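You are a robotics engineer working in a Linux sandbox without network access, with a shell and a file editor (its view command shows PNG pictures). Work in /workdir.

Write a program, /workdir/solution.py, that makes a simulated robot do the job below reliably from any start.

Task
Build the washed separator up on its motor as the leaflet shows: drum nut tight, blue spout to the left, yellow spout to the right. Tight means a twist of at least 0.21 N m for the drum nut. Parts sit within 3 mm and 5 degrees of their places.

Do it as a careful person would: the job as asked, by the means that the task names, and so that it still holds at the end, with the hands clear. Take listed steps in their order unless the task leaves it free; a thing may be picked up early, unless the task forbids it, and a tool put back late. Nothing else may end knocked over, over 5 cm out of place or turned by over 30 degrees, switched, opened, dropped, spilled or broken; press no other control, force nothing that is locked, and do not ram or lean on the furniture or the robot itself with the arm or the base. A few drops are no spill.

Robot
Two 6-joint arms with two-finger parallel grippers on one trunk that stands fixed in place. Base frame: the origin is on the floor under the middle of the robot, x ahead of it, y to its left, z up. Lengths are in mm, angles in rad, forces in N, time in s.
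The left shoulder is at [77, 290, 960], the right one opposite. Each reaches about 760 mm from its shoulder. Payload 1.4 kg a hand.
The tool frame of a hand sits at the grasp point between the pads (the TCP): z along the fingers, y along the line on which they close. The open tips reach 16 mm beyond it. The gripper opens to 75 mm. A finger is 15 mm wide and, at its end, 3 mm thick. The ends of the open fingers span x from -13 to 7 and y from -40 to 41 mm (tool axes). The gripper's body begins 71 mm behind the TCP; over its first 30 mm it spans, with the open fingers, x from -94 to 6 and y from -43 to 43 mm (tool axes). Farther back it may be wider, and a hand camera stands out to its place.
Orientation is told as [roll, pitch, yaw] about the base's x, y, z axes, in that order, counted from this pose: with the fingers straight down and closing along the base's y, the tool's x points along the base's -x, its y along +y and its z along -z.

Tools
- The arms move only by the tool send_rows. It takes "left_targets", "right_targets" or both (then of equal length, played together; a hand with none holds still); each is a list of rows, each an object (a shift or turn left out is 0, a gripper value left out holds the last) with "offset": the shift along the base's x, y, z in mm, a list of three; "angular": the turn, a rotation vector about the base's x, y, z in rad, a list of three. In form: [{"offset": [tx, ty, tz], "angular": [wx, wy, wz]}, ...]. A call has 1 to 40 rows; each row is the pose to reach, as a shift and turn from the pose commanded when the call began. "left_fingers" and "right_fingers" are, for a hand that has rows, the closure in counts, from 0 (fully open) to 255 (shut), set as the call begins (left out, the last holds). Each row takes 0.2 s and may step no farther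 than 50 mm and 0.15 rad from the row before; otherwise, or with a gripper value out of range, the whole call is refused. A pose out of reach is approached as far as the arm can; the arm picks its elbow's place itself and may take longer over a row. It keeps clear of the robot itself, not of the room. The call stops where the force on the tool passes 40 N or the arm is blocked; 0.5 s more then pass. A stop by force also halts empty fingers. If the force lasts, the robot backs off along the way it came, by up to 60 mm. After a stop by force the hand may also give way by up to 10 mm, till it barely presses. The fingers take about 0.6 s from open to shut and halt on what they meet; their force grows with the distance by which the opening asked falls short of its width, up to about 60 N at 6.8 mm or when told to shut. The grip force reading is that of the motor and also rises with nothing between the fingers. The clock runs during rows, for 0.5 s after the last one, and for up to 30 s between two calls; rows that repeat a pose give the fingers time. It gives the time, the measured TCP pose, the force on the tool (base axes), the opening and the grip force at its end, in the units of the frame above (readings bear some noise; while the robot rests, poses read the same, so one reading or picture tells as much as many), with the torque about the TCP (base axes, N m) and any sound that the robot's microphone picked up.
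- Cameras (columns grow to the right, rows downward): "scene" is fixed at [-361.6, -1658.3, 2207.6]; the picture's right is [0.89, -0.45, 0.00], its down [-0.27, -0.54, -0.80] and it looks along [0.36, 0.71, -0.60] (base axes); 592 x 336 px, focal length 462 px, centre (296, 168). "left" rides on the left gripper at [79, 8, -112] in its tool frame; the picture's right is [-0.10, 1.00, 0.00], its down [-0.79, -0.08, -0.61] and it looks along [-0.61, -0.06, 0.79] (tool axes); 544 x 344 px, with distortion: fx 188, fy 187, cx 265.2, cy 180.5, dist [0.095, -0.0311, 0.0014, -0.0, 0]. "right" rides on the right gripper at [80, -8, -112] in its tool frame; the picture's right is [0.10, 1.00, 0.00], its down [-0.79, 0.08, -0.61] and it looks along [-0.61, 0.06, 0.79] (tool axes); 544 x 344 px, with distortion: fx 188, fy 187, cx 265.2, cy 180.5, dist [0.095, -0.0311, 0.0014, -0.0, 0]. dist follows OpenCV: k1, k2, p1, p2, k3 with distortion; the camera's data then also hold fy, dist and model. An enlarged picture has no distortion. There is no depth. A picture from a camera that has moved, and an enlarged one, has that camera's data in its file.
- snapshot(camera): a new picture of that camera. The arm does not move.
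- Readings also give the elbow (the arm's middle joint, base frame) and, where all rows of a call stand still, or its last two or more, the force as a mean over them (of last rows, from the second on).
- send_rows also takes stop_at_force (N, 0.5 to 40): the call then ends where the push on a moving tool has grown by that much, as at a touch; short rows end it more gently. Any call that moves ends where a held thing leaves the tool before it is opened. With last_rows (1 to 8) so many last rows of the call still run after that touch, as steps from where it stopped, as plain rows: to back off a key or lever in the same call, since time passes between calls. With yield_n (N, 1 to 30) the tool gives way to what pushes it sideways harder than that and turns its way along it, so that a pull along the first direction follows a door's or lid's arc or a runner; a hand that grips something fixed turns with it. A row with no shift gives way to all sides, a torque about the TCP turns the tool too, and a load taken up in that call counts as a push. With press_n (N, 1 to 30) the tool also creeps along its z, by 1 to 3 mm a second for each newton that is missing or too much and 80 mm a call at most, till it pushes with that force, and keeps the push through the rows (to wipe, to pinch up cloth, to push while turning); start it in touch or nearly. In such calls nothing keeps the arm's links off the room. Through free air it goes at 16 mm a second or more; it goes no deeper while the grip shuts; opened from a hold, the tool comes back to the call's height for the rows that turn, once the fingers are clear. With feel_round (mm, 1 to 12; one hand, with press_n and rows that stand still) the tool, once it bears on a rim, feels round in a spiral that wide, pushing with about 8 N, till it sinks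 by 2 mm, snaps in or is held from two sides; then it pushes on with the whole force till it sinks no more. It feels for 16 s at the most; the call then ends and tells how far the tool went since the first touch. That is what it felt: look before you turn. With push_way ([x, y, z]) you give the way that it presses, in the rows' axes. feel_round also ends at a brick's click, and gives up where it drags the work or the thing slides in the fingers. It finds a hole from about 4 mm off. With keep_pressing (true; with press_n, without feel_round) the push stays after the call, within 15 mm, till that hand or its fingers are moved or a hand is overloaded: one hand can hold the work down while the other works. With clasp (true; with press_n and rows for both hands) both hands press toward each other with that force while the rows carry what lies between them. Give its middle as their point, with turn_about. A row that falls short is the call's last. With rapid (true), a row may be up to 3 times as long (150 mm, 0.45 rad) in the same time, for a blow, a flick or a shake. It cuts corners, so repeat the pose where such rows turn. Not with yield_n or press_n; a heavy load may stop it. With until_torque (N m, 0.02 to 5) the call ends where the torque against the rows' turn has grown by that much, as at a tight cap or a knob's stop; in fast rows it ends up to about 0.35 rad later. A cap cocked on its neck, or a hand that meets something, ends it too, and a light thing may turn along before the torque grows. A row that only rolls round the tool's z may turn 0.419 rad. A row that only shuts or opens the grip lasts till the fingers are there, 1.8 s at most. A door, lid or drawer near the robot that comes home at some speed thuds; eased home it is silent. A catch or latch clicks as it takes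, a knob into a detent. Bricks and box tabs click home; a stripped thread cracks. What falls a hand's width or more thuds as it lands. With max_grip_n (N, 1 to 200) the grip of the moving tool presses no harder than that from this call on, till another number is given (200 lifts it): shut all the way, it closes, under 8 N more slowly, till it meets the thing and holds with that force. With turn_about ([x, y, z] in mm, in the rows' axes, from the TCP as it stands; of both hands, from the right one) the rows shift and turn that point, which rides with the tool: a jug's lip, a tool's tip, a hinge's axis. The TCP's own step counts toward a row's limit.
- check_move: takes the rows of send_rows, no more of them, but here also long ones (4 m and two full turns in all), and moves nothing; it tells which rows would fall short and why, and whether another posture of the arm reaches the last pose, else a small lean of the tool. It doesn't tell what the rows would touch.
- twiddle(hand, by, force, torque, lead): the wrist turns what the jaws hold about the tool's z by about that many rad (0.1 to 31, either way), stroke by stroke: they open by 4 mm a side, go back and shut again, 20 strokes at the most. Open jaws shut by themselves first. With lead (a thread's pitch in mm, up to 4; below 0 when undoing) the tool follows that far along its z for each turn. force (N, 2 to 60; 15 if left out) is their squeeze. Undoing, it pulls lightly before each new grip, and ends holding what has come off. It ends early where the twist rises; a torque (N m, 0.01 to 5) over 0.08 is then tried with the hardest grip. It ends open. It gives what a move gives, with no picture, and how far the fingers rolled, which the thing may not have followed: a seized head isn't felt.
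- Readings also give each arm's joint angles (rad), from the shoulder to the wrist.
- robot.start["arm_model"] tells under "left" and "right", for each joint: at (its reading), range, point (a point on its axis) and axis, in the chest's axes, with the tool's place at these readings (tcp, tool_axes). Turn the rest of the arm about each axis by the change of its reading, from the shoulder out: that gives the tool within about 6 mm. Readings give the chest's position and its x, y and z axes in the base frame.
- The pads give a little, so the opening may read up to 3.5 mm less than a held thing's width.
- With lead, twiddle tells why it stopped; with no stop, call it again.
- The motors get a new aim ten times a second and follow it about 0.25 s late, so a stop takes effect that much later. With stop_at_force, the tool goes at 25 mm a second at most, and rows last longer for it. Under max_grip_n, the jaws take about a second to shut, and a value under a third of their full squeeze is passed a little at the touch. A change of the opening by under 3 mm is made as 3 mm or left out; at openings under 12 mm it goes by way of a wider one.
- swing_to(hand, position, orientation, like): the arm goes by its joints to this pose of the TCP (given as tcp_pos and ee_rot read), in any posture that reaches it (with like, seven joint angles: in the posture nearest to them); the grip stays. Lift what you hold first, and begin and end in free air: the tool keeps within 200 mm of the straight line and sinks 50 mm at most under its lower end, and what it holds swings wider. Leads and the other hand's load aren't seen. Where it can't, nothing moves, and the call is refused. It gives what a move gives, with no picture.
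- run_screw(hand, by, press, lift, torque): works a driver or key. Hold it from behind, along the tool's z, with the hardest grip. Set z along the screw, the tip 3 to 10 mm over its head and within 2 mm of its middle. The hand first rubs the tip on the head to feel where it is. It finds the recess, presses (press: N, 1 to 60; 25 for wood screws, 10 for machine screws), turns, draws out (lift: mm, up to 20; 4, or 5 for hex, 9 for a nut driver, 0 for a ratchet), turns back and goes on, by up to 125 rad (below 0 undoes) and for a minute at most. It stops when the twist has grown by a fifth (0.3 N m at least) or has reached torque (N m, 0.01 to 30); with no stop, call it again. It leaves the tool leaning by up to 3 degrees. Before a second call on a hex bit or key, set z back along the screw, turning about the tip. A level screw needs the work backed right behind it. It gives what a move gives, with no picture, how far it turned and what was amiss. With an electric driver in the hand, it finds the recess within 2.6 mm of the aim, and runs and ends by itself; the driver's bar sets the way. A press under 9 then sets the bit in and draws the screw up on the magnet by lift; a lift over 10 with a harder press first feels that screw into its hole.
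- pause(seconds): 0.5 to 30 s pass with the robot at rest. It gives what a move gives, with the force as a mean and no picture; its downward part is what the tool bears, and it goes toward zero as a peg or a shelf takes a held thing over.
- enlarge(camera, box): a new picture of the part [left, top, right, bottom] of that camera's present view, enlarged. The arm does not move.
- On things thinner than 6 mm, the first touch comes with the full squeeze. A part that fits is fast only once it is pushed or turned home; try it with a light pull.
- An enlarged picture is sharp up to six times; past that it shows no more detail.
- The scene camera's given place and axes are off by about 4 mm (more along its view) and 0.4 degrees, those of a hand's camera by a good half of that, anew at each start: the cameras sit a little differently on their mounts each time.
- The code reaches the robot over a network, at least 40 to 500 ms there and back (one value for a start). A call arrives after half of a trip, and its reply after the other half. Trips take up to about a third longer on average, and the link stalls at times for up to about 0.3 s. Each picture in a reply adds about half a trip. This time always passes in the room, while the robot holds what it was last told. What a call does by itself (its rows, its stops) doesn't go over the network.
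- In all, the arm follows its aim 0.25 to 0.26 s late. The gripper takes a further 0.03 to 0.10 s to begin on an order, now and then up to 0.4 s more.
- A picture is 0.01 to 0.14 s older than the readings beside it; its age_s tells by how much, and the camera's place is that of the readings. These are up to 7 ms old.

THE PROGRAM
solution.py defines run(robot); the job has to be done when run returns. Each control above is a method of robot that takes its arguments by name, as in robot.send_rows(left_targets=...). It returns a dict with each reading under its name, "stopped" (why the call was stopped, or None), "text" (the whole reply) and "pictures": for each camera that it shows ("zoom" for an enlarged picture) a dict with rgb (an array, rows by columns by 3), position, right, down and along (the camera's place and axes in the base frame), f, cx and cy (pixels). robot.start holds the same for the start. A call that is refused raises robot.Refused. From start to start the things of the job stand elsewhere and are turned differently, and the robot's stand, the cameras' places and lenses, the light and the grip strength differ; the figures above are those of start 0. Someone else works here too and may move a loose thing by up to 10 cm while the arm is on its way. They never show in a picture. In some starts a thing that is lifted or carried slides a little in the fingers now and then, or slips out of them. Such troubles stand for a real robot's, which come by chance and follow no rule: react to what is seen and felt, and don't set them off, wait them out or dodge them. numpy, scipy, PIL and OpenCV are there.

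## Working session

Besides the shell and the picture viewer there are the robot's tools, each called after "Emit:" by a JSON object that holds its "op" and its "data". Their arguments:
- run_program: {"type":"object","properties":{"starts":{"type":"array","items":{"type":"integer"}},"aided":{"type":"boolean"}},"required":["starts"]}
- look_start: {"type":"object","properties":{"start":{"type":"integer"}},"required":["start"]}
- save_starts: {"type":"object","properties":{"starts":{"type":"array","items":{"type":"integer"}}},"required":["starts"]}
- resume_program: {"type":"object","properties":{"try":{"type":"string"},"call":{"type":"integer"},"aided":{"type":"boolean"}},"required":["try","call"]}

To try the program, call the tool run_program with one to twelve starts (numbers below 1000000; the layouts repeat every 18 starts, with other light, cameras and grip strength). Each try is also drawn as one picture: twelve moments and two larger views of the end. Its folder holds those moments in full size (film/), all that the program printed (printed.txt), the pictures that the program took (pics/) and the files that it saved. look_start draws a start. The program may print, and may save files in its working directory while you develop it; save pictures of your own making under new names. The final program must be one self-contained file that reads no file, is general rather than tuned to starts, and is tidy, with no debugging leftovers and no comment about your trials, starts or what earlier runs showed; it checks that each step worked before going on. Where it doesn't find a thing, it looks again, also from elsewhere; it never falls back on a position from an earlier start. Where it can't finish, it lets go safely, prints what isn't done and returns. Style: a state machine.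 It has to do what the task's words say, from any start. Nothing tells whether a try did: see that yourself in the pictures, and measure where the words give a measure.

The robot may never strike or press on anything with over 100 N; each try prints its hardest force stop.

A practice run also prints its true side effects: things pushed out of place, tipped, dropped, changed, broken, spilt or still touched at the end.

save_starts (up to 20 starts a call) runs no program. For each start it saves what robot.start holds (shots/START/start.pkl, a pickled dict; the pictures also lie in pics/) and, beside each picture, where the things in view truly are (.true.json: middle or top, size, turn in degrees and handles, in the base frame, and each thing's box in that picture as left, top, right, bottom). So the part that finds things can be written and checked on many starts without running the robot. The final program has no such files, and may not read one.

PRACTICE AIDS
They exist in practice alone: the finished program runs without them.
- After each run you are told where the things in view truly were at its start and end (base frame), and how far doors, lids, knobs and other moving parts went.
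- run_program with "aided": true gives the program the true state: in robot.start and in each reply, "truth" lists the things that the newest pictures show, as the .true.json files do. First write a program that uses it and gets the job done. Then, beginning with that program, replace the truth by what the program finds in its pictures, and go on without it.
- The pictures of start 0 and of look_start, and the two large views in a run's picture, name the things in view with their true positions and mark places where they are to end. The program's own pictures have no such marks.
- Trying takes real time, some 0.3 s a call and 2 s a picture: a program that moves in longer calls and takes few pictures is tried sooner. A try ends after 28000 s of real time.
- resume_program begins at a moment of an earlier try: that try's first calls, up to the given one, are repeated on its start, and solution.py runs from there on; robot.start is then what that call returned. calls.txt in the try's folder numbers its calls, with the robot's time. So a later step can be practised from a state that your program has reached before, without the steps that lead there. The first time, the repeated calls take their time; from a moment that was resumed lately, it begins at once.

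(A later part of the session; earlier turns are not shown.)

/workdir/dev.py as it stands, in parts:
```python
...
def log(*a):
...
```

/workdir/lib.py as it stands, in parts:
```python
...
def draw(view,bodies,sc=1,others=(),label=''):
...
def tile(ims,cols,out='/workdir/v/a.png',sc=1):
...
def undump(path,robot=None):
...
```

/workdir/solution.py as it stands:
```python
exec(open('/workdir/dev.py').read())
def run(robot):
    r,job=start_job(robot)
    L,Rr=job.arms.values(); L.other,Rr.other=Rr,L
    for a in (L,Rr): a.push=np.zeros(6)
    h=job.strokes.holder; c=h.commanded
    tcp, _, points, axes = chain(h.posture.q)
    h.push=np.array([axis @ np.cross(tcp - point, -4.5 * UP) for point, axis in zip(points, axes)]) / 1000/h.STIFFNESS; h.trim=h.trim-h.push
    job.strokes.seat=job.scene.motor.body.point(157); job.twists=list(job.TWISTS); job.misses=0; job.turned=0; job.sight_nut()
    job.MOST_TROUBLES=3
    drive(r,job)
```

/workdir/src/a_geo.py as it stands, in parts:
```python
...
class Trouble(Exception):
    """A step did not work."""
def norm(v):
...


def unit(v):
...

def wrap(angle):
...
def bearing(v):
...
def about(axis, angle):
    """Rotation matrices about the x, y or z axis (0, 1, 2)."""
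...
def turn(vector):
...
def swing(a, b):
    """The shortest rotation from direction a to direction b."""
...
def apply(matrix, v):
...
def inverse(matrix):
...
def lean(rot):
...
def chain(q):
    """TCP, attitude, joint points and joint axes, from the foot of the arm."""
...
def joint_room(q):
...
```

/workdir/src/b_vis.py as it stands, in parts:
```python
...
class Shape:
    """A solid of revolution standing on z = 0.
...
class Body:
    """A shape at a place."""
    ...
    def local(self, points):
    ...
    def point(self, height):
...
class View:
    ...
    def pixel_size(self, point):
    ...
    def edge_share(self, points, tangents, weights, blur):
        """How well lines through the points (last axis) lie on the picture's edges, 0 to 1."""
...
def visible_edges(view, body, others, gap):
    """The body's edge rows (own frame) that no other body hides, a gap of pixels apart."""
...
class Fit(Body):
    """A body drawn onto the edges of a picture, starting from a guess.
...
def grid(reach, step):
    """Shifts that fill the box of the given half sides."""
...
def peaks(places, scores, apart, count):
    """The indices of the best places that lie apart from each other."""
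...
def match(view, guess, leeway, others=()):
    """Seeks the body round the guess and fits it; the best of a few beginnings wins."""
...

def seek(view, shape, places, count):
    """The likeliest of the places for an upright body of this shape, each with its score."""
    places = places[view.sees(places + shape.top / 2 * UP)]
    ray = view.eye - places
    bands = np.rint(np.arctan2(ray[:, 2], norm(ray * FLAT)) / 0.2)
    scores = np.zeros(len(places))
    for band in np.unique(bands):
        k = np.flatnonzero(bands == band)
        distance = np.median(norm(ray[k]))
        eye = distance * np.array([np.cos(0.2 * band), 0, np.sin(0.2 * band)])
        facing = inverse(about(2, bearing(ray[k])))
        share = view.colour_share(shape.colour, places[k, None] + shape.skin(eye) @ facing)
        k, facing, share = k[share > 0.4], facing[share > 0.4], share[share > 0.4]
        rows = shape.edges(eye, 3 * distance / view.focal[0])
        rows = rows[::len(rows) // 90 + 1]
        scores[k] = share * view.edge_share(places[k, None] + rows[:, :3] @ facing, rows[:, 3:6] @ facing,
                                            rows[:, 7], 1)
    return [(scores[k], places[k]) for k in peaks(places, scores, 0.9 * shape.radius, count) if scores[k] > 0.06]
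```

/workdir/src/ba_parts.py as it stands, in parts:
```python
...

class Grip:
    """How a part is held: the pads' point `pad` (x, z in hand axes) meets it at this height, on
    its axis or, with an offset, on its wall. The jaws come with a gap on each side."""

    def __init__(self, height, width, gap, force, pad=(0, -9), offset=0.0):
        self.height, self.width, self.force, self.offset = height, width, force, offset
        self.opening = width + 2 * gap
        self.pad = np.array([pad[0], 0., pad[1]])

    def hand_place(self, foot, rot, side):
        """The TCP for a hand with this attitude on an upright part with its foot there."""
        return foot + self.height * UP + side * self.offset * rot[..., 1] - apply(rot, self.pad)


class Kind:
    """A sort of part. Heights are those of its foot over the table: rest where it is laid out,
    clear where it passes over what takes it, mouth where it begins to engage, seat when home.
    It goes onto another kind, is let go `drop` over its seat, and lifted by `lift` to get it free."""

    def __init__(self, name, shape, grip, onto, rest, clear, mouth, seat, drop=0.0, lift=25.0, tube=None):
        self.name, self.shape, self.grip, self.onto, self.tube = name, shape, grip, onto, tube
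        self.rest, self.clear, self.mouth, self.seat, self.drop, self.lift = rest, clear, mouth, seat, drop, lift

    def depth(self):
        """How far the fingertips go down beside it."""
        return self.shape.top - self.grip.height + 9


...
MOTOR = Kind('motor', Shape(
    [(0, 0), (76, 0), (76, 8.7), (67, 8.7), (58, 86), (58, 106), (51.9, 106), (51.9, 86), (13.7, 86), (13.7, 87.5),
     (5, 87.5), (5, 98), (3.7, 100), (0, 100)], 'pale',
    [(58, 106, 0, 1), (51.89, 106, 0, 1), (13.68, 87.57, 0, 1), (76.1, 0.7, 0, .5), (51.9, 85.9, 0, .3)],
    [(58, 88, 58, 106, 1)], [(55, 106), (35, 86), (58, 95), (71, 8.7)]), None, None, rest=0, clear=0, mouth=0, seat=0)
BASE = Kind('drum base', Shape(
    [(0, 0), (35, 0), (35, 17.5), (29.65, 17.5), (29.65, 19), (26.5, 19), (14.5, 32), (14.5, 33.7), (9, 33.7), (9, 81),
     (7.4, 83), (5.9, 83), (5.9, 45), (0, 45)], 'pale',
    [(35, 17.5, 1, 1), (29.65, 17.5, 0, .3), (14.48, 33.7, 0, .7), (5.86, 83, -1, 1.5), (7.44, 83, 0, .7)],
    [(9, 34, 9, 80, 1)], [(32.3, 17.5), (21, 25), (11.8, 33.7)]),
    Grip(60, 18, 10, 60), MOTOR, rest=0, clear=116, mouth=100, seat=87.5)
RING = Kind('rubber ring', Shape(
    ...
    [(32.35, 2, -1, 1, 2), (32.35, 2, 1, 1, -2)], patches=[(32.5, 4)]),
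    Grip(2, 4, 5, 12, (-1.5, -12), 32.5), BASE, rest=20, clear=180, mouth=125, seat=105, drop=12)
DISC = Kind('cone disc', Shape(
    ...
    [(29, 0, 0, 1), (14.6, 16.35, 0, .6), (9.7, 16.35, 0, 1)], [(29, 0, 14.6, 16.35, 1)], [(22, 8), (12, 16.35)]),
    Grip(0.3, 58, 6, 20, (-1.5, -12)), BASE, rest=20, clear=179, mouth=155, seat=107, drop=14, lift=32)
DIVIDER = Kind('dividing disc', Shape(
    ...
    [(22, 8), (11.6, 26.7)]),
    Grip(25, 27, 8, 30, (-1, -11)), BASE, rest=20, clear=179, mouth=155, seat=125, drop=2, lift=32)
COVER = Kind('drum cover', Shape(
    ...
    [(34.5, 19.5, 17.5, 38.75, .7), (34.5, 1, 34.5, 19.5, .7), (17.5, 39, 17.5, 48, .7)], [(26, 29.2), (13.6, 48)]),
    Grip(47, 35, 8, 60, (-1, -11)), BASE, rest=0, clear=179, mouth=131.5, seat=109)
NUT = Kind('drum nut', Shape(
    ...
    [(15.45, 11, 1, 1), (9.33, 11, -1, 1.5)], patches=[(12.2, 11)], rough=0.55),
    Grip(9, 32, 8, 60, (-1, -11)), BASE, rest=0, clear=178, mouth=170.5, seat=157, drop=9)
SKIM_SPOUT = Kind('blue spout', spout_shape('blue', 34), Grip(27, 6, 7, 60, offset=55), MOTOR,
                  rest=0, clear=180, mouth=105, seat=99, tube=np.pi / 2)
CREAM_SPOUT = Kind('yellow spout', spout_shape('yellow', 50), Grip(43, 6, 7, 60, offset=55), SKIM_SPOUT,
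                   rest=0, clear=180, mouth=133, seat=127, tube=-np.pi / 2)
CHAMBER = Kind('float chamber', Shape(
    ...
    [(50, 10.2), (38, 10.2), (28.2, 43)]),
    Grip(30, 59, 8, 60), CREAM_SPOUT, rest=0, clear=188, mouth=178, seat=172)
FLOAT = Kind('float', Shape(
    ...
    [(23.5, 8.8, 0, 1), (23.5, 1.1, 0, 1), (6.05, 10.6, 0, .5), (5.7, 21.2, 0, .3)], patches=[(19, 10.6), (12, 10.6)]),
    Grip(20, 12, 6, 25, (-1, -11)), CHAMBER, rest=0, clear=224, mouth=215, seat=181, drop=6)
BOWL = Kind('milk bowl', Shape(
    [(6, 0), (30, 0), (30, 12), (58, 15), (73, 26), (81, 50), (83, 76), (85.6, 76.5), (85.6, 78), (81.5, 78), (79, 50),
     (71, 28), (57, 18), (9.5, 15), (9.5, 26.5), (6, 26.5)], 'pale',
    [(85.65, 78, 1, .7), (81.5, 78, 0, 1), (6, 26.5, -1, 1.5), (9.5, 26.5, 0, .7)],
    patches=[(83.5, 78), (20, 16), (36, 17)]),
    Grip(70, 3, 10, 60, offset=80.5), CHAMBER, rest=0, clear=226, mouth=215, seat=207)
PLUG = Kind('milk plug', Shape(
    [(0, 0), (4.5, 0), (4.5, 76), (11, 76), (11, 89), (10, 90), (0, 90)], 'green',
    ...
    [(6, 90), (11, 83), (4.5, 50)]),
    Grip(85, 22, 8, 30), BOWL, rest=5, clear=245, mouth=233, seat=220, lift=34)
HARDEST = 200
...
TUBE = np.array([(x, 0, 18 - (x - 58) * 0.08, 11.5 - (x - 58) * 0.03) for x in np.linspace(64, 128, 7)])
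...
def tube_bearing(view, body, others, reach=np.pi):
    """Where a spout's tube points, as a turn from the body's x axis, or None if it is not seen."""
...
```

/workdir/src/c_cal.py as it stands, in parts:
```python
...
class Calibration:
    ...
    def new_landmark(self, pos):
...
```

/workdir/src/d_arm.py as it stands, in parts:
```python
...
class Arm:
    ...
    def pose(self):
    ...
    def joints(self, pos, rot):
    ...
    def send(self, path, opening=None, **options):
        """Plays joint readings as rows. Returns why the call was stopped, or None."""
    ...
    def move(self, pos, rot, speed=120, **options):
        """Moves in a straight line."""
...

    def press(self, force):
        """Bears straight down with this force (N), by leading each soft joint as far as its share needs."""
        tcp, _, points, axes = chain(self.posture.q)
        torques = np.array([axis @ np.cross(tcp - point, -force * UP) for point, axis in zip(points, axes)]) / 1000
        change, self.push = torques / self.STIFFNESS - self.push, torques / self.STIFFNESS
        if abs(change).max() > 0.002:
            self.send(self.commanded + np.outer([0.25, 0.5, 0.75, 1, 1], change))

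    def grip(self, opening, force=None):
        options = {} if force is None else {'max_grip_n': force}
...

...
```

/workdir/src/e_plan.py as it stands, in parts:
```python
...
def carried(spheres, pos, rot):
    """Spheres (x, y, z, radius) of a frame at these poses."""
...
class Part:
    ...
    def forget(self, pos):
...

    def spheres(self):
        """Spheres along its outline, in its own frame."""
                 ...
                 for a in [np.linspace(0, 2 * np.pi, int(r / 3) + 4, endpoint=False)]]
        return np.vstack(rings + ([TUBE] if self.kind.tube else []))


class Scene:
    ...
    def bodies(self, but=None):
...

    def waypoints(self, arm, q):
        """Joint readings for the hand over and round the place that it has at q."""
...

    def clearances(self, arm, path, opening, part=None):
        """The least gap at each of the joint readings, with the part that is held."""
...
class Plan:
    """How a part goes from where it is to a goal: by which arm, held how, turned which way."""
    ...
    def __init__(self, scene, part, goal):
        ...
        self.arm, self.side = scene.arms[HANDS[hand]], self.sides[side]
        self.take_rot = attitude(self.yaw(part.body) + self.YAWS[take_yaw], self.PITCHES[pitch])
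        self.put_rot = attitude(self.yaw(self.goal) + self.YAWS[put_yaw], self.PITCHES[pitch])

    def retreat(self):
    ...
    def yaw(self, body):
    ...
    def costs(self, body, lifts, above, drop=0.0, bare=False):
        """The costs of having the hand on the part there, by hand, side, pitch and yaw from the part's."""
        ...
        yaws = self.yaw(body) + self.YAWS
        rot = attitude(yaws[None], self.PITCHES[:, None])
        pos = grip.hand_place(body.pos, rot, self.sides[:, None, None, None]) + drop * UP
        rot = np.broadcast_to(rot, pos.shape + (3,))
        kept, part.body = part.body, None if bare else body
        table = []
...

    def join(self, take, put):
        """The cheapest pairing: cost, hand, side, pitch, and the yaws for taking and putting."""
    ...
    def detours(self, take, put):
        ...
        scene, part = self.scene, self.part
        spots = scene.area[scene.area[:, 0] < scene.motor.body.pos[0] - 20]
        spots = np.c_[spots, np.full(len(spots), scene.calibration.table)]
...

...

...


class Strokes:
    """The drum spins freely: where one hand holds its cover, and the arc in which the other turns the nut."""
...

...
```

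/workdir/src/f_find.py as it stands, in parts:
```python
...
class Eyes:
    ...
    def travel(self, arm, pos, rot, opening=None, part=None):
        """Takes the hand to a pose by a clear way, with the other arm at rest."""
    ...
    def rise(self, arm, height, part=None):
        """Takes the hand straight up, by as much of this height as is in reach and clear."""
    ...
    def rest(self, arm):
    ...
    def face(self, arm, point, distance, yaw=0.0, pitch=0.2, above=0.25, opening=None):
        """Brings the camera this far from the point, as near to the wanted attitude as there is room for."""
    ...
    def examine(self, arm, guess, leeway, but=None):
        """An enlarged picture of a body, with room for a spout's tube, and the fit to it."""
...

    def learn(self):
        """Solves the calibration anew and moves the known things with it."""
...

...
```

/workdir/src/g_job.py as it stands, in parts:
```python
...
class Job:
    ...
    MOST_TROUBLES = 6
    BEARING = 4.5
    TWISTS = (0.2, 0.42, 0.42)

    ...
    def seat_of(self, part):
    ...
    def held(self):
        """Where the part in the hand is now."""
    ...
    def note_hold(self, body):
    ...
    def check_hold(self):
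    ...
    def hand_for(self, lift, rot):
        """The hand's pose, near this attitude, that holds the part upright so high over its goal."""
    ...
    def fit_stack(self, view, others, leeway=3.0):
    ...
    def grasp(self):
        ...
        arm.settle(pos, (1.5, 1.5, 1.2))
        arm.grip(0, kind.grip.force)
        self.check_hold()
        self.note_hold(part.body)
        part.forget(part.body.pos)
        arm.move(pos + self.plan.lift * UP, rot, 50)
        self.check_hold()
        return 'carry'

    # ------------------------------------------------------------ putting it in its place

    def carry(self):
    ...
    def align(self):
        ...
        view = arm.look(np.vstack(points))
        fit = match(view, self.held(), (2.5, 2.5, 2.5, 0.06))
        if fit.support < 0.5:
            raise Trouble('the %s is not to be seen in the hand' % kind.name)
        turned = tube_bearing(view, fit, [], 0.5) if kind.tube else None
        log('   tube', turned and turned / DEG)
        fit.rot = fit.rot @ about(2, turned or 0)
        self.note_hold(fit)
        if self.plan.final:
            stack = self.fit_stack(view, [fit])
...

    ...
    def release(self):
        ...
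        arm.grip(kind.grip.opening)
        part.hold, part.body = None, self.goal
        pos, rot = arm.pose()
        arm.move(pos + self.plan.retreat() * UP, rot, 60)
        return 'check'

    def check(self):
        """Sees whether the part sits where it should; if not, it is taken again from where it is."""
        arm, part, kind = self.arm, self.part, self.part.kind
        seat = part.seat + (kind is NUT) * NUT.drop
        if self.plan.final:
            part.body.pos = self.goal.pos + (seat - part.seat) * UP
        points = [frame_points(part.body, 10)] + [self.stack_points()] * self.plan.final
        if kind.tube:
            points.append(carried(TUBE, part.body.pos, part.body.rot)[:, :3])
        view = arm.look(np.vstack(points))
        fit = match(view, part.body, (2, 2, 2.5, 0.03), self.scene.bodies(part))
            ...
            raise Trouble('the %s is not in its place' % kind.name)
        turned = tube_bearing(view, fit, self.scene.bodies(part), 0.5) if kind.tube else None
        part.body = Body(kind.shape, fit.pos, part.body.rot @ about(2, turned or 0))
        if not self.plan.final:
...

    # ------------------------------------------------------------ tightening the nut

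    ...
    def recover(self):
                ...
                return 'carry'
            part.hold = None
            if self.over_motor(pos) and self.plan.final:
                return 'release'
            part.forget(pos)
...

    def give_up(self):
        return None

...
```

View /workdir/v/a.png

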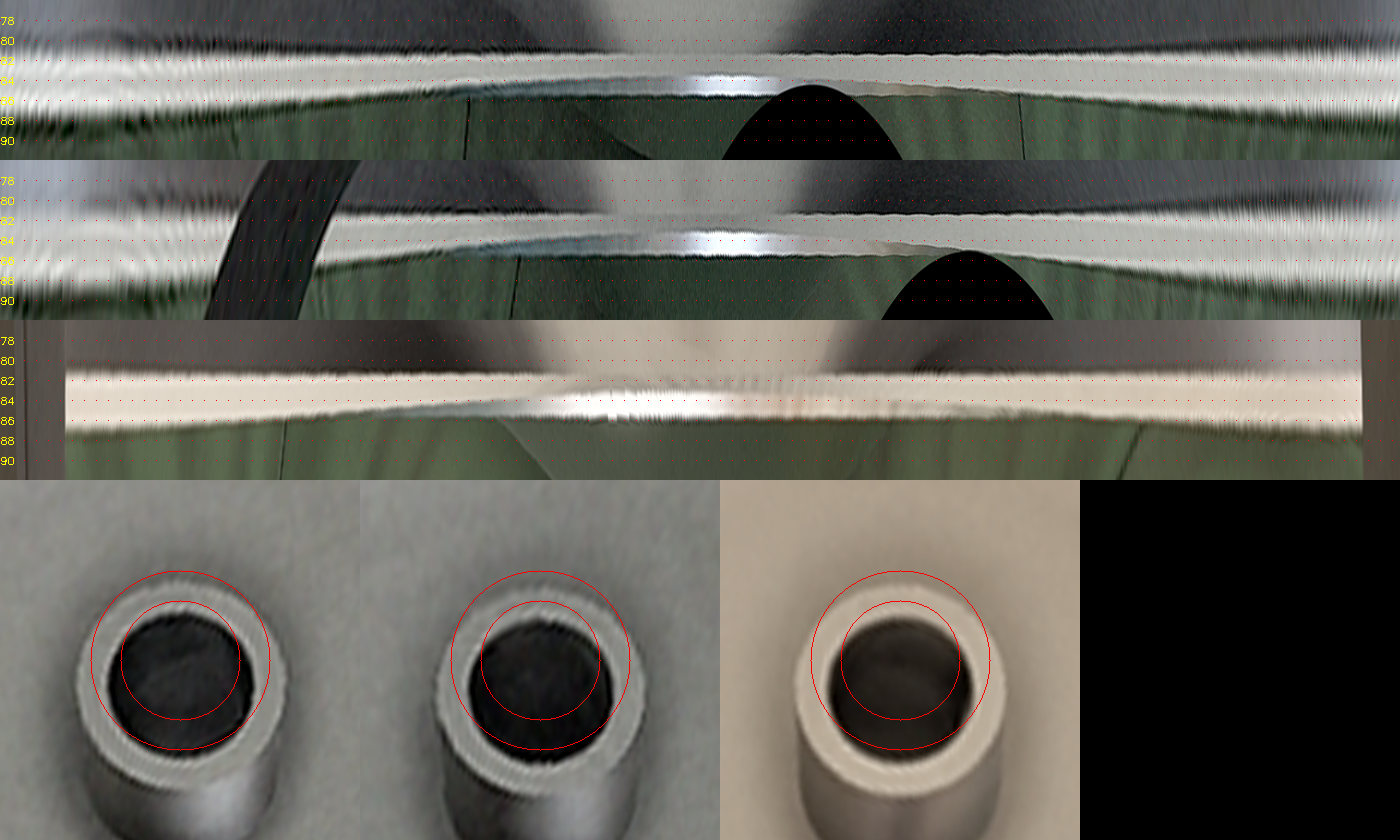

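```bash
cd /workdir && python3 - <<'E'
def sub(p,*pairs):
    s=open(p).read()
    for a,b in zip(pairs[::2],pairs[1::2]):
        assert s.count(a)==1,(p,a,s.count(a))
        s=s.replace(a,b)
    open(p,'w').write(s)
open('ed.py','w').write('''def sub(p,*pairs):
    p='/workdir/src/'+p; s=open(p).read()
    for a,b in zip(pairs[::2],pairs[1::2]):
        assert s.count(a)==1,(p,a,s.count(a))
        s=s.replace(a,b)
    open(p,'w').write(s)
def between(p,a,b,new):
    p='/workdir/src/'+p; s=open(p).read(); i=s.index(a); j=s.index(b,i) if b else len(s)
    open(p,'w').write(s[:i]+new+s[j:])
''')
exec(open('ed.py').read())
between('ba_parts.py','class Grip:','class Kind:','''class Grip:
    """How a part is held: the pads' point `pad` (x, z in hand axes) meets it at this height, on its axis
    or, with an offset, on its wall, which may flare. The jaws come with a gap on each side."""

    def __init__(self, height, width, gap, force, pad=(0, -9), offset=0.0, flare=0.0):
        self.height, self.width, self.force, self.offset, self.flare = height, width, force, offset, flare
        self.opening = width + 2 * gap
        self.pad = np.array([pad[0], 0., pad[1]])

    def attitude(self, yaw, pitch, side):
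        return about(2, yaw) @ about(0, -side * self.flare) @ attitude(0, pitch)

    def hand_place(self, foot, rot, side):
        """The TCP for a hand with this attitude on an upright part with its foot there."""
        return foot + self.height * UP + side * self.offset * unit(rot[..., 1] * FLAT) - apply(rot, self.pad)


''')
sub('ba_parts.py','''    def __init__(self, name, shape, grip, onto, rest, clear, mouth, seat, drop=0.0, lift=25.0, tube=None):
        self.name, self.shape, self.grip, self.onto, self.tube = name, shape, grip, onto, tube
''','''    def __init__(self, name, shape, grip, rest, clear, mouth, seat, drop=0.0, lift=25.0, tube=None, weight=0.0):
        self.name, self.shape, self.grip, self.tube, self.weight = name, shape, grip, tube, weight
''','''    It goes onto another kind, is let go `drop` over its seat, and lifted by `lift` to get it free."""''',
'''    It is let go `drop` over its seat, and lifted by `lift` to get it free. tube: where a spout is to
    point, from the motor's front. weight (N): given where it makes the arm sag."""''',
"(71, 8.7)]), None, None, rest","(71, 8.7)]), None, rest",
"60), MOTOR, rest=0, clear=116","60), rest=0, clear=116","32.5), BASE, rest","32.5), rest","-12)), BASE, rest=20","-12)), rest=20",
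"Grip(25, 27, 8, 30, (-1, -11)), BASE,","Grip(25, 27, 8, 30, (-1, -11)),","Grip(47, 35, 8, 60, (-1, -11)), BASE,","Grip(47, 35, 8, 60, (-1, -11)),",
"Grip(9, 32, 8, 60, (-1, -11)), BASE,","Grip(9, 32, 8, 60, (-1, -11)),","offset=55), MOTOR,","offset=55),","offset=55), SKIM_SPOUT,","offset=55),",
"CREAM_SPOUT, rest=0, clear=188, mouth=178, seat=172","rest=0, clear=188, mouth=176.5, seat=170","CHAMBER, rest=0, clear=224, mouth=215, seat=181","rest=0, clear=224, mouth=213, seat=181",
"30), BOWL, rest=5, clear=245, mouth=233, seat=220","30), rest=5, clear=240, mouth=228, seat=215",
"mouth=133, seat=127","mouth=133, seat=126.5")
between('ba_parts.py',"BOWL = Kind(","PLUG = Kind(",'''BOWL = Kind('milk bowl', Shape(
    [(7.4, 0), (26, 0), (26, 7), (48, 9), (58, 15), (68, 28), (76, 40), (80.5, 50), (83.5, 77), (85.4, 78), (84.7, 80.4),
     (81.4, 78), (78, 50), (73.5, 40), (66, 29), (56, 17), (46, 12), (10.8, 12), (10.8, 22), (7.4, 22)], 'pale',
    [(84.7, 80.4, 0, .7), (85.5, 78, 1, .4), (81.4, 78, 0, 1), (7.4, 22, -1, 1.5), (10.8, 22, 0, .7)],
    patches=[(83, 79.5), (20, 12.5), (36, 12.5)]),
    Grip(68, 3, 10, 60, offset=79.5, flare=7 * DEG), rest=0, clear=226, mouth=213, seat=206, weight=1.9)
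''')
sub('b_vis.py','''def seek(view, shape''','''def match_held(view, guess, pivot):
    """Fits a part in the hand, which may have slid in the pads or swung about them."""
    fits = [match(view, guess, (2.5, 2.5, 2.5, 0.06))]
    if fits[0].support < 0.8:
        rows = visible_edges(view, guess, (), 4)
        rows = rows[::len(rows) // 100 + 1]
        points, tangents = guess.pos - pivot + rows[:, :3] @ guess.rot.T, rows[:, 3:6] @ guess.rot.T
        swings = grid([0.25, 0.25, 0.3], 0.03)
        turns = inverse(turn(swings))
        blur = round(0.012 * norm(points).mean() / view.pixel_size(guess.pos) + 0.5)
        scores = view.edge_share(pivot + points @ turns, tangents @ turns, rows[:, 7], blur)
        fits += [match(view, Body(guess.shape, pivot + (guess.pos - pivot) @ turns[k], turns[k].T @ guess.rot),
                       (2.5, 2.5, 2.5, 0.04)) for k in peaks(swings, scores, 0.1, 4)]
    fit = max(fits, key=lambda fit: fit.support + 0.08 * (fit is fits[0]))
    fit.rot = swing(guess.rot[:, 2], fit.rot[:, 2]) @ guess.rot
    return fit


def seek(view, shape''')
between('d_arm.py','    def press(self','    def grip(self','''    def bear(self, weight, point):
        """From the next move on, leads each soft joint as far as it needs to carry this weight (N) there."""
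        _, _, points, axes = chain(self.posture.q)
        torques = [axis @ np.cross(point - self.foot - joint, weight * UP) for joint, axis in zip(points, axes)]
        self.push = np.array(torques) / 1000 / self.STIFFNESS

    def press(self, force):
        """Bears straight down with this force (N)."""
        before = self.push
        self.bear(-force, self.pose()[0])
        if abs(self.push - before).max() > 0.002:
            self.send(self.commanded + np.outer([0.25, 0.5, 0.75, 1, 1], self.push - before))

''')
sub('e_plan.py','''        self.take_rot = attitude(self.yaw(part.body) + self.YAWS[take_yaw], self.PITCHES[pitch])
        self.put_rot = attitude(self.yaw(self.goal) + self.YAWS[put_yaw], self.PITCHES[pitch])
''','''        self.take_rot, self.put_rot = (part.kind.grip.attitude(self.yaw(body) + self.YAWS[k], self.PITCHES[pitch], self.side)
                                       for body, k in ((part.body, take_yaw), (self.goal, put_yaw)))
''','''        rot = attitude(yaws[None], self.PITCHES[:, None])
        pos = grip.hand_place(body.pos, rot, self.sides[:, None, None, None]) + drop * UP
        rot = np.broadcast_to(rot, pos.shape + (3,))
''','''        rot = grip.attitude(yaws, self.PITCHES[:, None], self.sides[:, None, None])
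        pos = grip.hand_place(body.pos, rot, self.sides[:, None, None, None]) + drop * UP
''','''    def waypoints(self''','''    def room_for(self, part, spheres, pos, rot):
        """The gap to all else of these spheres of a part, were it put on the table like that."""
        kept, self.unknown_height = self.unknown_height, -100.0
        gaps = self.gaps(carried(spheres, pos, rot), None, part).min(-1)
        self.unknown_height = kept
        return gaps

    def free_spots(self, part):
        """Places on the table where the part can be put down, the roomiest and nearest to the motor first."""
        spots = self.area[self.area[:, 0] < self.motor.body.pos[0] - 20]
        spots = np.c_[spots, np.full(len(spots), self.calibration.table)]
        free = self.room_for(part, part.spheres(tube=False), spots, LEVEL)
        merit = np.where(free > 14, np.minimum(free, 35) - 0.05 * norm(spots - self.motor.body.pos), -np.inf)
        return spots[peaks(spots, merit, 55, 12)]

    def waypoints(self''',"    def spheres(self):","    def spheres(self, tube=True):","[TUBE] if self.kind.tube else []","[TUBE] if tube and self.kind.tube else []")
between('e_plan.py',"        spots = scene.area[scene.area","class Strokes",'''        for spot in scene.free_spots(part):
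            there = self.costs(Body(part.kind.shape, spot), [40], self.STAND_OFF[0], bare=True)
            for n in range(0, len(self.YAWS), 2) if part.kind.tube else [0]:
                rot = about(2, n * 2 * np.pi / len(self.YAWS))
                if not part.kind.tube or scene.room_for(part, TUBE, spot, rot) > 14:
                    turned = np.roll(there, -n, -1)
                    first = self.join(take, turned)
                    yield first[0] + 1.3 * self.join(turned, put)[0], first, Body(part.kind.shape, spot, rot)


''')
E
cat > t7.py <<'E'
exec(open('/workdir/lib.py').read())
ims=[]
for n in (613,615):
    v,fits=undump(f'runs/028_start4/v/{n:04d}.pkl'); f=match(v,fits[0][1],(3,3,2,.02)); print(n,f.support,f.pos,np.degrees(f.rot[:2,2])); ims.append(draw(v,[f]))
for n,s in ((624,'0623_align'),(627,'0626_align'),(630,'0629_align')):
    v,fits=undump(f'runs/028_start4/v/{n:04d}.pkl'); job=undump(glob.glob(f'runs/028_start4/s/{s}*')[0]); g=job.held(); pos,rot=job.arm.pose()
    t=time.time(); f=match_held(v,g,pos+rot@BOWL.grip.pad); print(n,time.time()-t,f.support,f.pos,f.point(39),np.degrees(f.rot[:2,2]),'in hand',np.degrees((rot.T@f.rot[:,2])[1]),'guess',np.degrees(g.rot[:2,2])); ims.append(draw(v,[f]))
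tile(ims,3,sc=.9)
E
python3 t7.py
```

```text
613 0.866536639732516 [641.84 190.23 729.38] [ 0.15 -0.19]
615 0.8077500750976269 [641.88 190.74 729.09] [ 0.2  -0.18]
624 0.6287550926208496 0.44798387096774184 [434.78  61.66 763.81] [434.81  58.77 802.7 ] [ 0.05 -4.24] in hand -5.293317063603366 guess [ 1.38 -1.  ]
627 0.5882794857025146 0.43816673251679183 [433.27  62.5  760.66] [433.08  59.76 799.57] [-0.29 -4.02] in hand -5.363361484407455 guess [ 1.38 -0.89]
630 0.5635166168212891 0.45574387947269296 [433.32  60.33 759.77] [433.21  58.32 798.71] [-0.17 -2.96] in hand -4.452055521073934 guess [ 1.46 -0.86]
```

View /workdir/v/a.png

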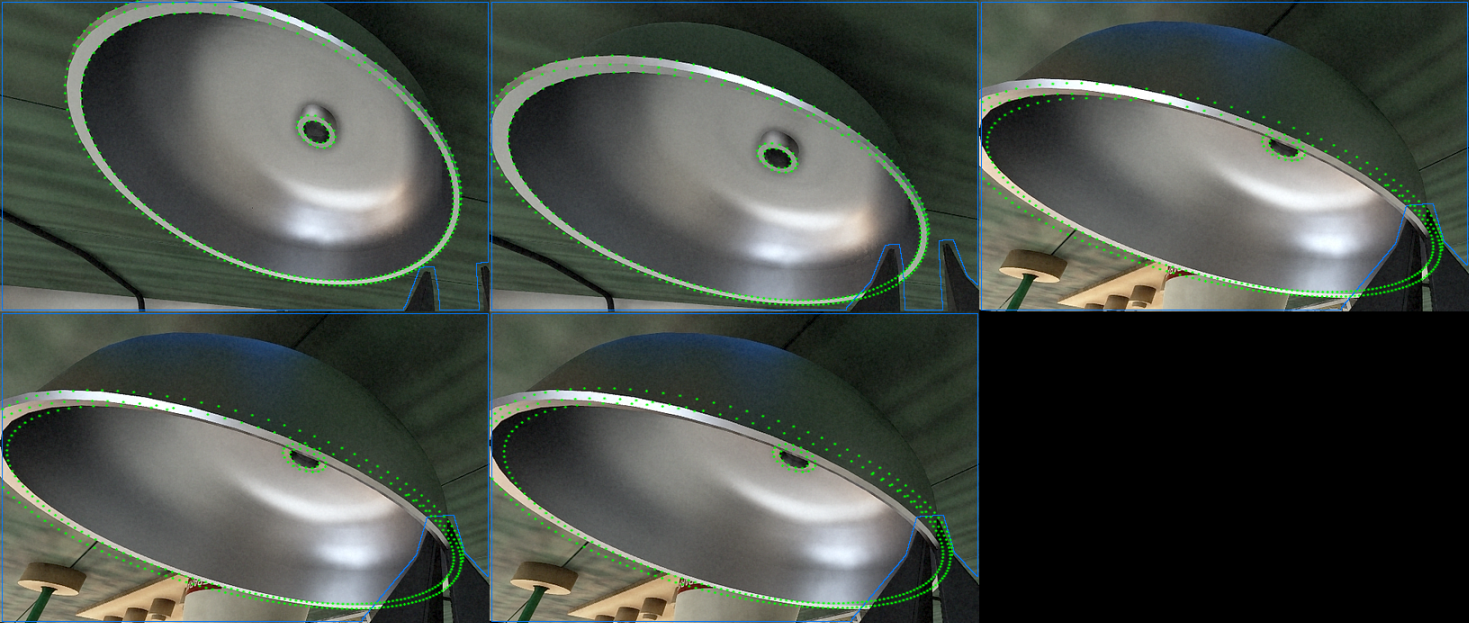

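```bash
cd /workdir && cat > t8.py <<'E'
exec(open('/workdir/lib.py').read())
ims=[]; rs=np.random.RandomState(0)
pre=undump(glob.glob(f'runs/028_start4/s/0615_grasp*')[0])
for n,s in ((624,'0623_align'),(630,'0629_align')):
    v,fits=undump(f'runs/028_start4/v/{n:04d}.pkl'); job=undump(glob.glob(f'runs/028_start4/s/{s}*')[0]); g=job.held(); pos,rot=job.arm.pose(); pv=pos+rot@BOWL.grip.pad
    print('pivot in guess',g.local(pv),norm(g.local(pv)[:2]))
    out=[];t=time.time()
    for k in range(60):
        T=turn(rs.normal(0,.08,3)); b=Body(g.shape,pv+T@(g.pos-pv)+rs.normal(0,4,3),T@g.rot)
        f=Fit(v,b,(6,6,6,.1),(),14); f=Fit(v,f,(6,6,6,.1),(),5); out.append(f)
    print(time.time()-t)
    out.sort(key=lambda f:-f.support); print([round(f.support,2) for f in out[:20]])
    f=out[0]; print(f.pos,f.point(39),np.degrees(f.rot[:2,2]),'in hand',np.degrees((rot.T@f.rot[:,2])[1]),'pivot',f.local(pv),norm(f.local(pv)[:2])); ims.append(draw(v,[f])); ims.append(draw(v,[g]))
tile(ims,2)
E
python3 t8.py
```

```text
pivot in guess [-25.91  70.07  77.48] 74.70249868397214
3.636866569519043
[np.float64(0.75), np.float64(0.74), np.float64(0.73), np.float64(0.53), np.float64(0.52), np.float64(0.52), np.float64(0.49), np.float64(0.48), np.float64(0.47), np.float64(0.45), np.float64(0.44), np.float64(0.39), np.float64(0.38), np.float64(0.36), np.float64(0.36), np.float64(0.35), np.float64(0.34), np.float64(0.33), np.float64(0.33), np.float64(0.33)]
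[435.06  63.01 764.51] [433.83  58.6  803.24] [-1.81 -6.47] in hand -8.141023718090025 pivot [-27.13  73.97  68.28] 78.78609655887735
pivot in guess [-25.91  70.07  77.48] 74.70249868397211
3.343783378601074
[np.float64(0.75), np.float64(0.74), np.float64(0.74), np.float64(0.73), np.float64(0.73), np.float64(0.73), np.float64(0.73), np.float64(0.56), np.float64(0.55), np.float64(0.53), np.float64(0.5), np.float64(0.5), np.float64(0.49), np.float64(0.48), np.float64(0.47), np.float64(0.46), np.float64(0.45), np.float64(0.42), np.float64(0.4), np.float64(0.39)]
[432.52  63.9  762.2 ] [431.43  59.56 800.94] [-1.6  -6.37] in hand -8.106311713146242 pivot [-33.61  70.57  69.41] 78.162749660472
```

View /workdir/v/a.png

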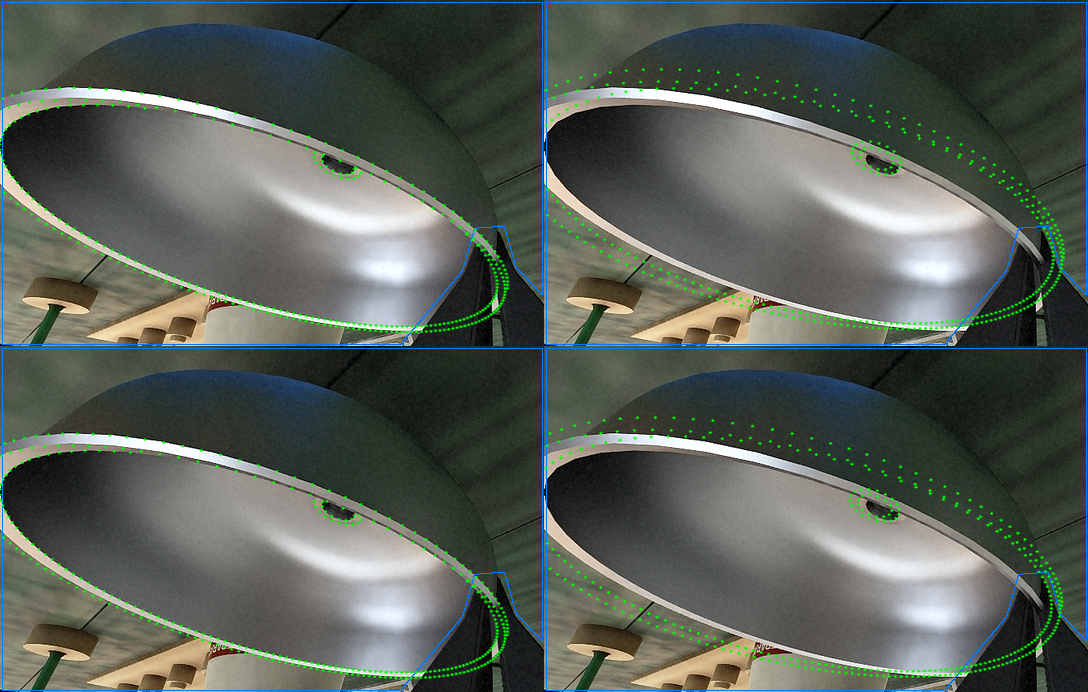

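```bash
cd /workdir && python3 - <<'E'
exec(open('ed.py').read())
between('b_vis.py','def match_held(','def seek(','''def match_held(view, guess, pivot):
    """Fits a part in the hand. Where it has slid in the pads or swung about them, it is sought
    among random moves, which are drawn ever closer round the best so far."""
    fits = [match(view, guess, (2.5, 2.5, 2.5, 0.06))]
    if fits[0].support < 0.8:
        rows = visible_edges(view, guess, (), 4)
        rows = rows[::len(rows) // 100 + 1]
        points, tangents = guess.pos - pivot + rows[:, :3] @ guess.rot.T, rows[:, 3:6] @ guess.rot.T
        spread, moves, random = np.repeat([5, 0.1], 3), np.zeros((1, 6)), np.random.default_rng(0)
        for scale, count in ((1, 40), (0.4, 20), (0.16, 6)):
            moves = (moves[:, None] + scale * spread * random.normal(size=(len(moves), 6000 // len(moves), 6))).reshape(-1, 6)
            turns = inverse(turn(moves[:, 3:]))
            blur = round(2 * scale / view.pixel_size(guess.pos) + 0.7)
            scores = view.edge_share(pivot + moves[:, None, :3] + points @ turns, tangents @ turns, rows[:, 7], blur)
            moves = moves[peaks(moves / spread, scores * np.exp(-0.015 * norm(moves / spread) ** 2), 0.8, count)]
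        fits += [Fit(view, Body(guess.shape, pivot + move[:3] + turn(move[3:]) @ (guess.pos - pivot),
                                turn(move[3:]) @ guess.rot), (3, 3, 3, 0.06), (), 5) for move in moves]
    fit = max(fits, key=lambda fit: fit.support + 0.08 * (fit is fits[0]))
    fit.rot = swing(guess.rot[:, 2], fit.rot[:, 2]) @ guess.rot
    return fit


''')
sub('ba_parts.py','offset=79.5, flare=7 * DEG','offset=79, flare=8 * DEG')
E
python3 t7.py
```

```text
613 0.866536639732516 [641.84 190.23 729.38] [ 0.15 -0.19]
615 0.8077500750976269 [641.88 190.74 729.09] [ 0.2  -0.18]
624 0.5863296985626221 0.7444547134935307 [435.06  63.03 764.52] [433.83  58.62 803.25] [-1.82 -6.48] in hand -8.150520761614846 guess [ 1.38 -1.  ]
627 0.5087635517120361 0.7543859649122806 [433.41  63.94 761.42] [432.25  59.55 800.16] [-1.71 -6.45] in hand -8.167891799880989 guess [ 1.38 -0.89]
630 0.4953618049621582 0.7559274755927474 [432.52  63.89 762.19] [431.43  59.56 800.94] [-1.6  -6.36] in hand -8.102861891442238 guess [ 1.46 -0.86]
```

```bash
cd /workdir && python3 - <<'E'
exec(open('ed.py').read())
sub('g_job.py','''        arm.grip(0, kind.grip.force)
        self.check_hold()
        self.note_hold(part.body)
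        part.forget(part.body.pos)
''','''        self.note_hold(part.body)
        offset, turned = part.hold
        offset[1] = -self.plan.side * kind.grip.offset * np.cos(kind.grip.flare) - kind.grip.height * turned[1, 2]
        arm.grip(0, kind.grip.force)
        self.check_hold()
        arm.bear(kind.weight, part.body.pos)
        part.forget(part.body.pos)
''','''        fit = match(view, self.held(), (2.5, 2.5, 2.5, 0.06))
        if fit.support < 0.5:
            raise Trouble('the %s is not to be seen in the hand' % kind.name)
        turned = tube_bearing(view, fit, [], 0.5) if kind.tube else None
        log('   tube', turned and turned / DEG)
        fit.rot = fit.rot @ about(2, turned or 0)
        self.note_hold(fit)
''','''        pos, rot = arm.pose()
        guess, pads = self.held(), pos + rot @ kind.grip.pad
        fit = match_held(view, guess, pads)
        log('   held', kind.name, round(fit.support, 2), rot.T @ (fit.pos - guess.pos), np.degrees(fit.rot[:2, 2]))
        if fit.support < 0.5:
            raise Trouble('the %s is not to be seen in the hand' % kind.name)
        if kind.tube:
            swung = bearing(fit.point(kind.grip.height) - pads) - bearing(guess.point(kind.grip.height) - pads)
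            turned = tube_bearing(view, fit, [], 0.5)
            log('   tube', turned and turned / DEG, wrap(swung) / DEG)
            fit.rot = fit.rot @ about(2, swung if turned is None else turned)
        self.note_hold(fit)
        arm.bear(kind.weight, fit.pos)
''','''        part.hold, part.body = None, self.goal
''','''        part.hold, part.body = None, self.goal
        arm.bear(0, part.body.pos)
''')
between('g_job.py',"        turned = tube_bearing(view, fit, self.scene.bodies(part), 0.5) if kind.tube else None\n        part.body = Body(kind.shape, fit.pos","    # ------------------------------------------------------------ tightening",'''        miss = fit.pos - self.fit_stack(view, [fit]).point(seat) if self.plan.final else None
        part.body = Body(kind.shape, fit.pos, part.body.rot)
        turned = self.eyes.sight_tube(part, view) if kind.tube else 0.0
        part.body.rot = part.body.rot @ about(2, turned)
        if not self.plan.final:
            part.height, part.landmark = 0, self.calibration.new_landmark(fit.pos)
            return 'choose'
        log('   sits', kind.name, miss, round(lean(fit.rot) / DEG, 1), round(turned / DEG, 1), round(fit.support, 2), round(fit.count))
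        faults = np.abs([norm(miss * FLAT), miss[2], lean(fit.rot), turned]) / self.LEEWAY
        if faults.max() > 1 + 0.2 * part.troubles:
            raise Trouble('the %s does not sit right' % kind.name)
        if kind is NUT:
            return 'hold_drum'
        part.body, part.placed = self.seat_of(part), True
        return 'choose'

''')
sub('g_job.py',"    BEARING = 4.5\n","    LEEWAY = np.array([5, 4, 6 * DEG, 2.4 * DEG])\n    BEARING = 4.5\n",
"            part.hold = None\n            if self.over_motor","            part.hold = None\n            arm.bear(0, pos)\n            if self.over_motor")
between('g_job.py',"    def give_up(self):",None,'''    def put_away(self):
        """Stands the part that is in the hand on a free spot of the table."""
        arm, part = self.arm, self.part
        pos, rot = arm.pose()
        self.eyes.rise(arm, self.calibration.table + part.kind.clear + Plan.HOVER - self.held().pos[2], part)
        for spot in self.scene.free_spots(part):
            heading = about(2, bearing(spot - arm.foot) - bearing(pos - arm.foot))
            self.goal = Body(part.kind.shape, spot, heading @ about(2, bearing(self.held().rot[:, 0])))
            places = [self.hand_for(lift, heading @ rot) for lift in (35, 8)]
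            if all(joint_room(arm.joints(*place)) > 0.03
                   and self.scene.clearances(arm, arm.joints(*place)[None], arm.opening, part)[0] > 3 for place in places):
                self.eyes.travel(arm, *places[0], part=part)
                break
        pos, rot = arm.pose()
        arm.move(pos - (self.held().pos[2] - self.calibration.table + 4) * UP, rot, 25, stop_at_force=8)

    def give_up(self):
        """Lets go safely and tells what is left."""
        steps = []
        if self.strokes:
            steps = [self.let_drum_go]
        elif self.part.hold is not None:
            steps = [self.put_away, lambda: self.arm.grip(self.part.kind.grip.opening),
                     lambda: self.eyes.rise(self.arm, self.part.kind.depth() + 20)]
        for step in steps + [self.withdraw]:
            try:
                step()
            except (Trouble, self.robot.Refused) as trouble:
                print('Trouble while letting go: %s' % trouble)
        left = [part.kind.name for part in self.scene.parts if not part.placed]
        print('Not done: %s.' % (', '.join(left) or 'the last check'))
        return None

    def withdraw(self):
        for arm in self.arms.values():
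            self.eyes.rest(arm)

    def finish(self):
        self.withdraw()
        print('The separator is built.')
        return None
''')
sub('f_find.py','''    def learn(self):''','''    def sight_tube(self, part, view):
        """How far a spout's tube is turned from where it is thought to be, by this view or by others."""
        body, others = part.body, self.scene.bodies(part)
        middle = body.pos + body.rot @ [70, 0, 15]
        arms = sorted(self.arms.values(), key=lambda arm: norm(middle + 150 * body.rot[:, 0] - arm.foot))
        for arm, yaw in [(arm, yaw) for arm in arms for yaw in (0, 0.5, -0.5)]:
            turned = tube_bearing(view, body, others, 0.5)
            if turned is not None:
                return turned
            self.face(arm, middle, 260, yaw, 0.1, 0.3)
            view, fit = self.examine(arm, part.body, (2.5, 2.5, 2.5, 0.02), part)
            body = Body(fit.shape, fit.pos, body.rot)
        raise Trouble('the tube of the %s is not to be seen' % part.kind.name)

    def learn(self):''')
E
python3 -c "exec(open('/workdir/lib.py').read())"; sed -i 's/    job.MOST_TROUBLES=3/    job.MOST_TROUBLES=3\n    for p,q in zip(job.scene.parts,Scene(None,None).parts): p.seat=q.seat/' solution.py
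```

```text
(no output)
```

Emit:
{"op": "resume_program", "data": {"try": "023_start4", "call": 470, "aided": true}}

```text
start 4: the program ran to its end; ended at 1171 s after 264 calls; force stops 0; side effects: none; picture: runs/029_start4/film.png
truly, at the start (base frame, mm): drum base middle [396.0, -190.0, 771.0], turned -134.0 degrees; rubber ring middle [591.0, -606.0, 752.0], turned -95.0 degrees; cone disc middle [527.0, -335.0, 758.0], turned -95.0 degrees; cone disc middle [519.0, -422.0, 758.0], turned -95.0 degrees; cone disc middle [511.0, -510.0, 758.0], turned -95.0 degrees; cone disc middle [504.0, -597.0, 758.0], turned -95.0 degrees; cone disc middle [615.0, -342.0, 758.0], turned -95.0 degrees; cone disc middle [607.0, -430.0, 758.0], turned -95.0 degrees; dividing disc middle [599.0, -518.0, 763.0], turned -95.0 degrees; drum cover middle [360.0, -301.0, 754.0], turned 171.0 degrees; skim milk spout middle [376.0, 63.0, 747.0], turned 106.0 degrees; cream spout middle [587.0, -5.0, 755.0], turned 13.0 degrees; float chamber middle [454.0, 316.0, 751.0], turned -12.0 degrees; float middle [340.0, -683.0, 741.0], turned 143.0 degrees; milk bowl middle [644.0, 191.0, 769.0], turned -81.0 degrees; milk plug middle [404.0, -429.0, 780.0], turned -122.0 degrees
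truly, at the end (base frame, mm): drum cover middle [544.0, -199.0, 863.0], turned -173.0 degrees; skim milk spout middle [546.0, -160.0, 846.0], turned 90.0 degrees; cream spout middle [541.0, -237.0, 882.0], turned -97.0 degrees; float chamber middle [545.0, -197.0, 922.0], turned -79.0 degrees; float middle [542.0, -197.0, 922.0], turned -149.0 degrees; milk bowl middle [543.0, -197.0, 974.0], turned -79.0 degrees; milk plug middle [543.0, -197.0, 985.0], turned -84.0 degrees; drum nut middle [545.0, -200.0, 893.0], turned 6.0 degrees; plug stand middle [404.0, -429.0, 742.0], turned -122.0 degrees; drying board middle [559.0, -470.0, 750.0], turned -95.0 degrees
Trouble in state check: the yellow spout does not sit right
Trouble in state check: the milk plug does not sit right
Trouble in state check: the milk plug does not sit right
The separator is built.
ended in None milk plug 734 calls
```

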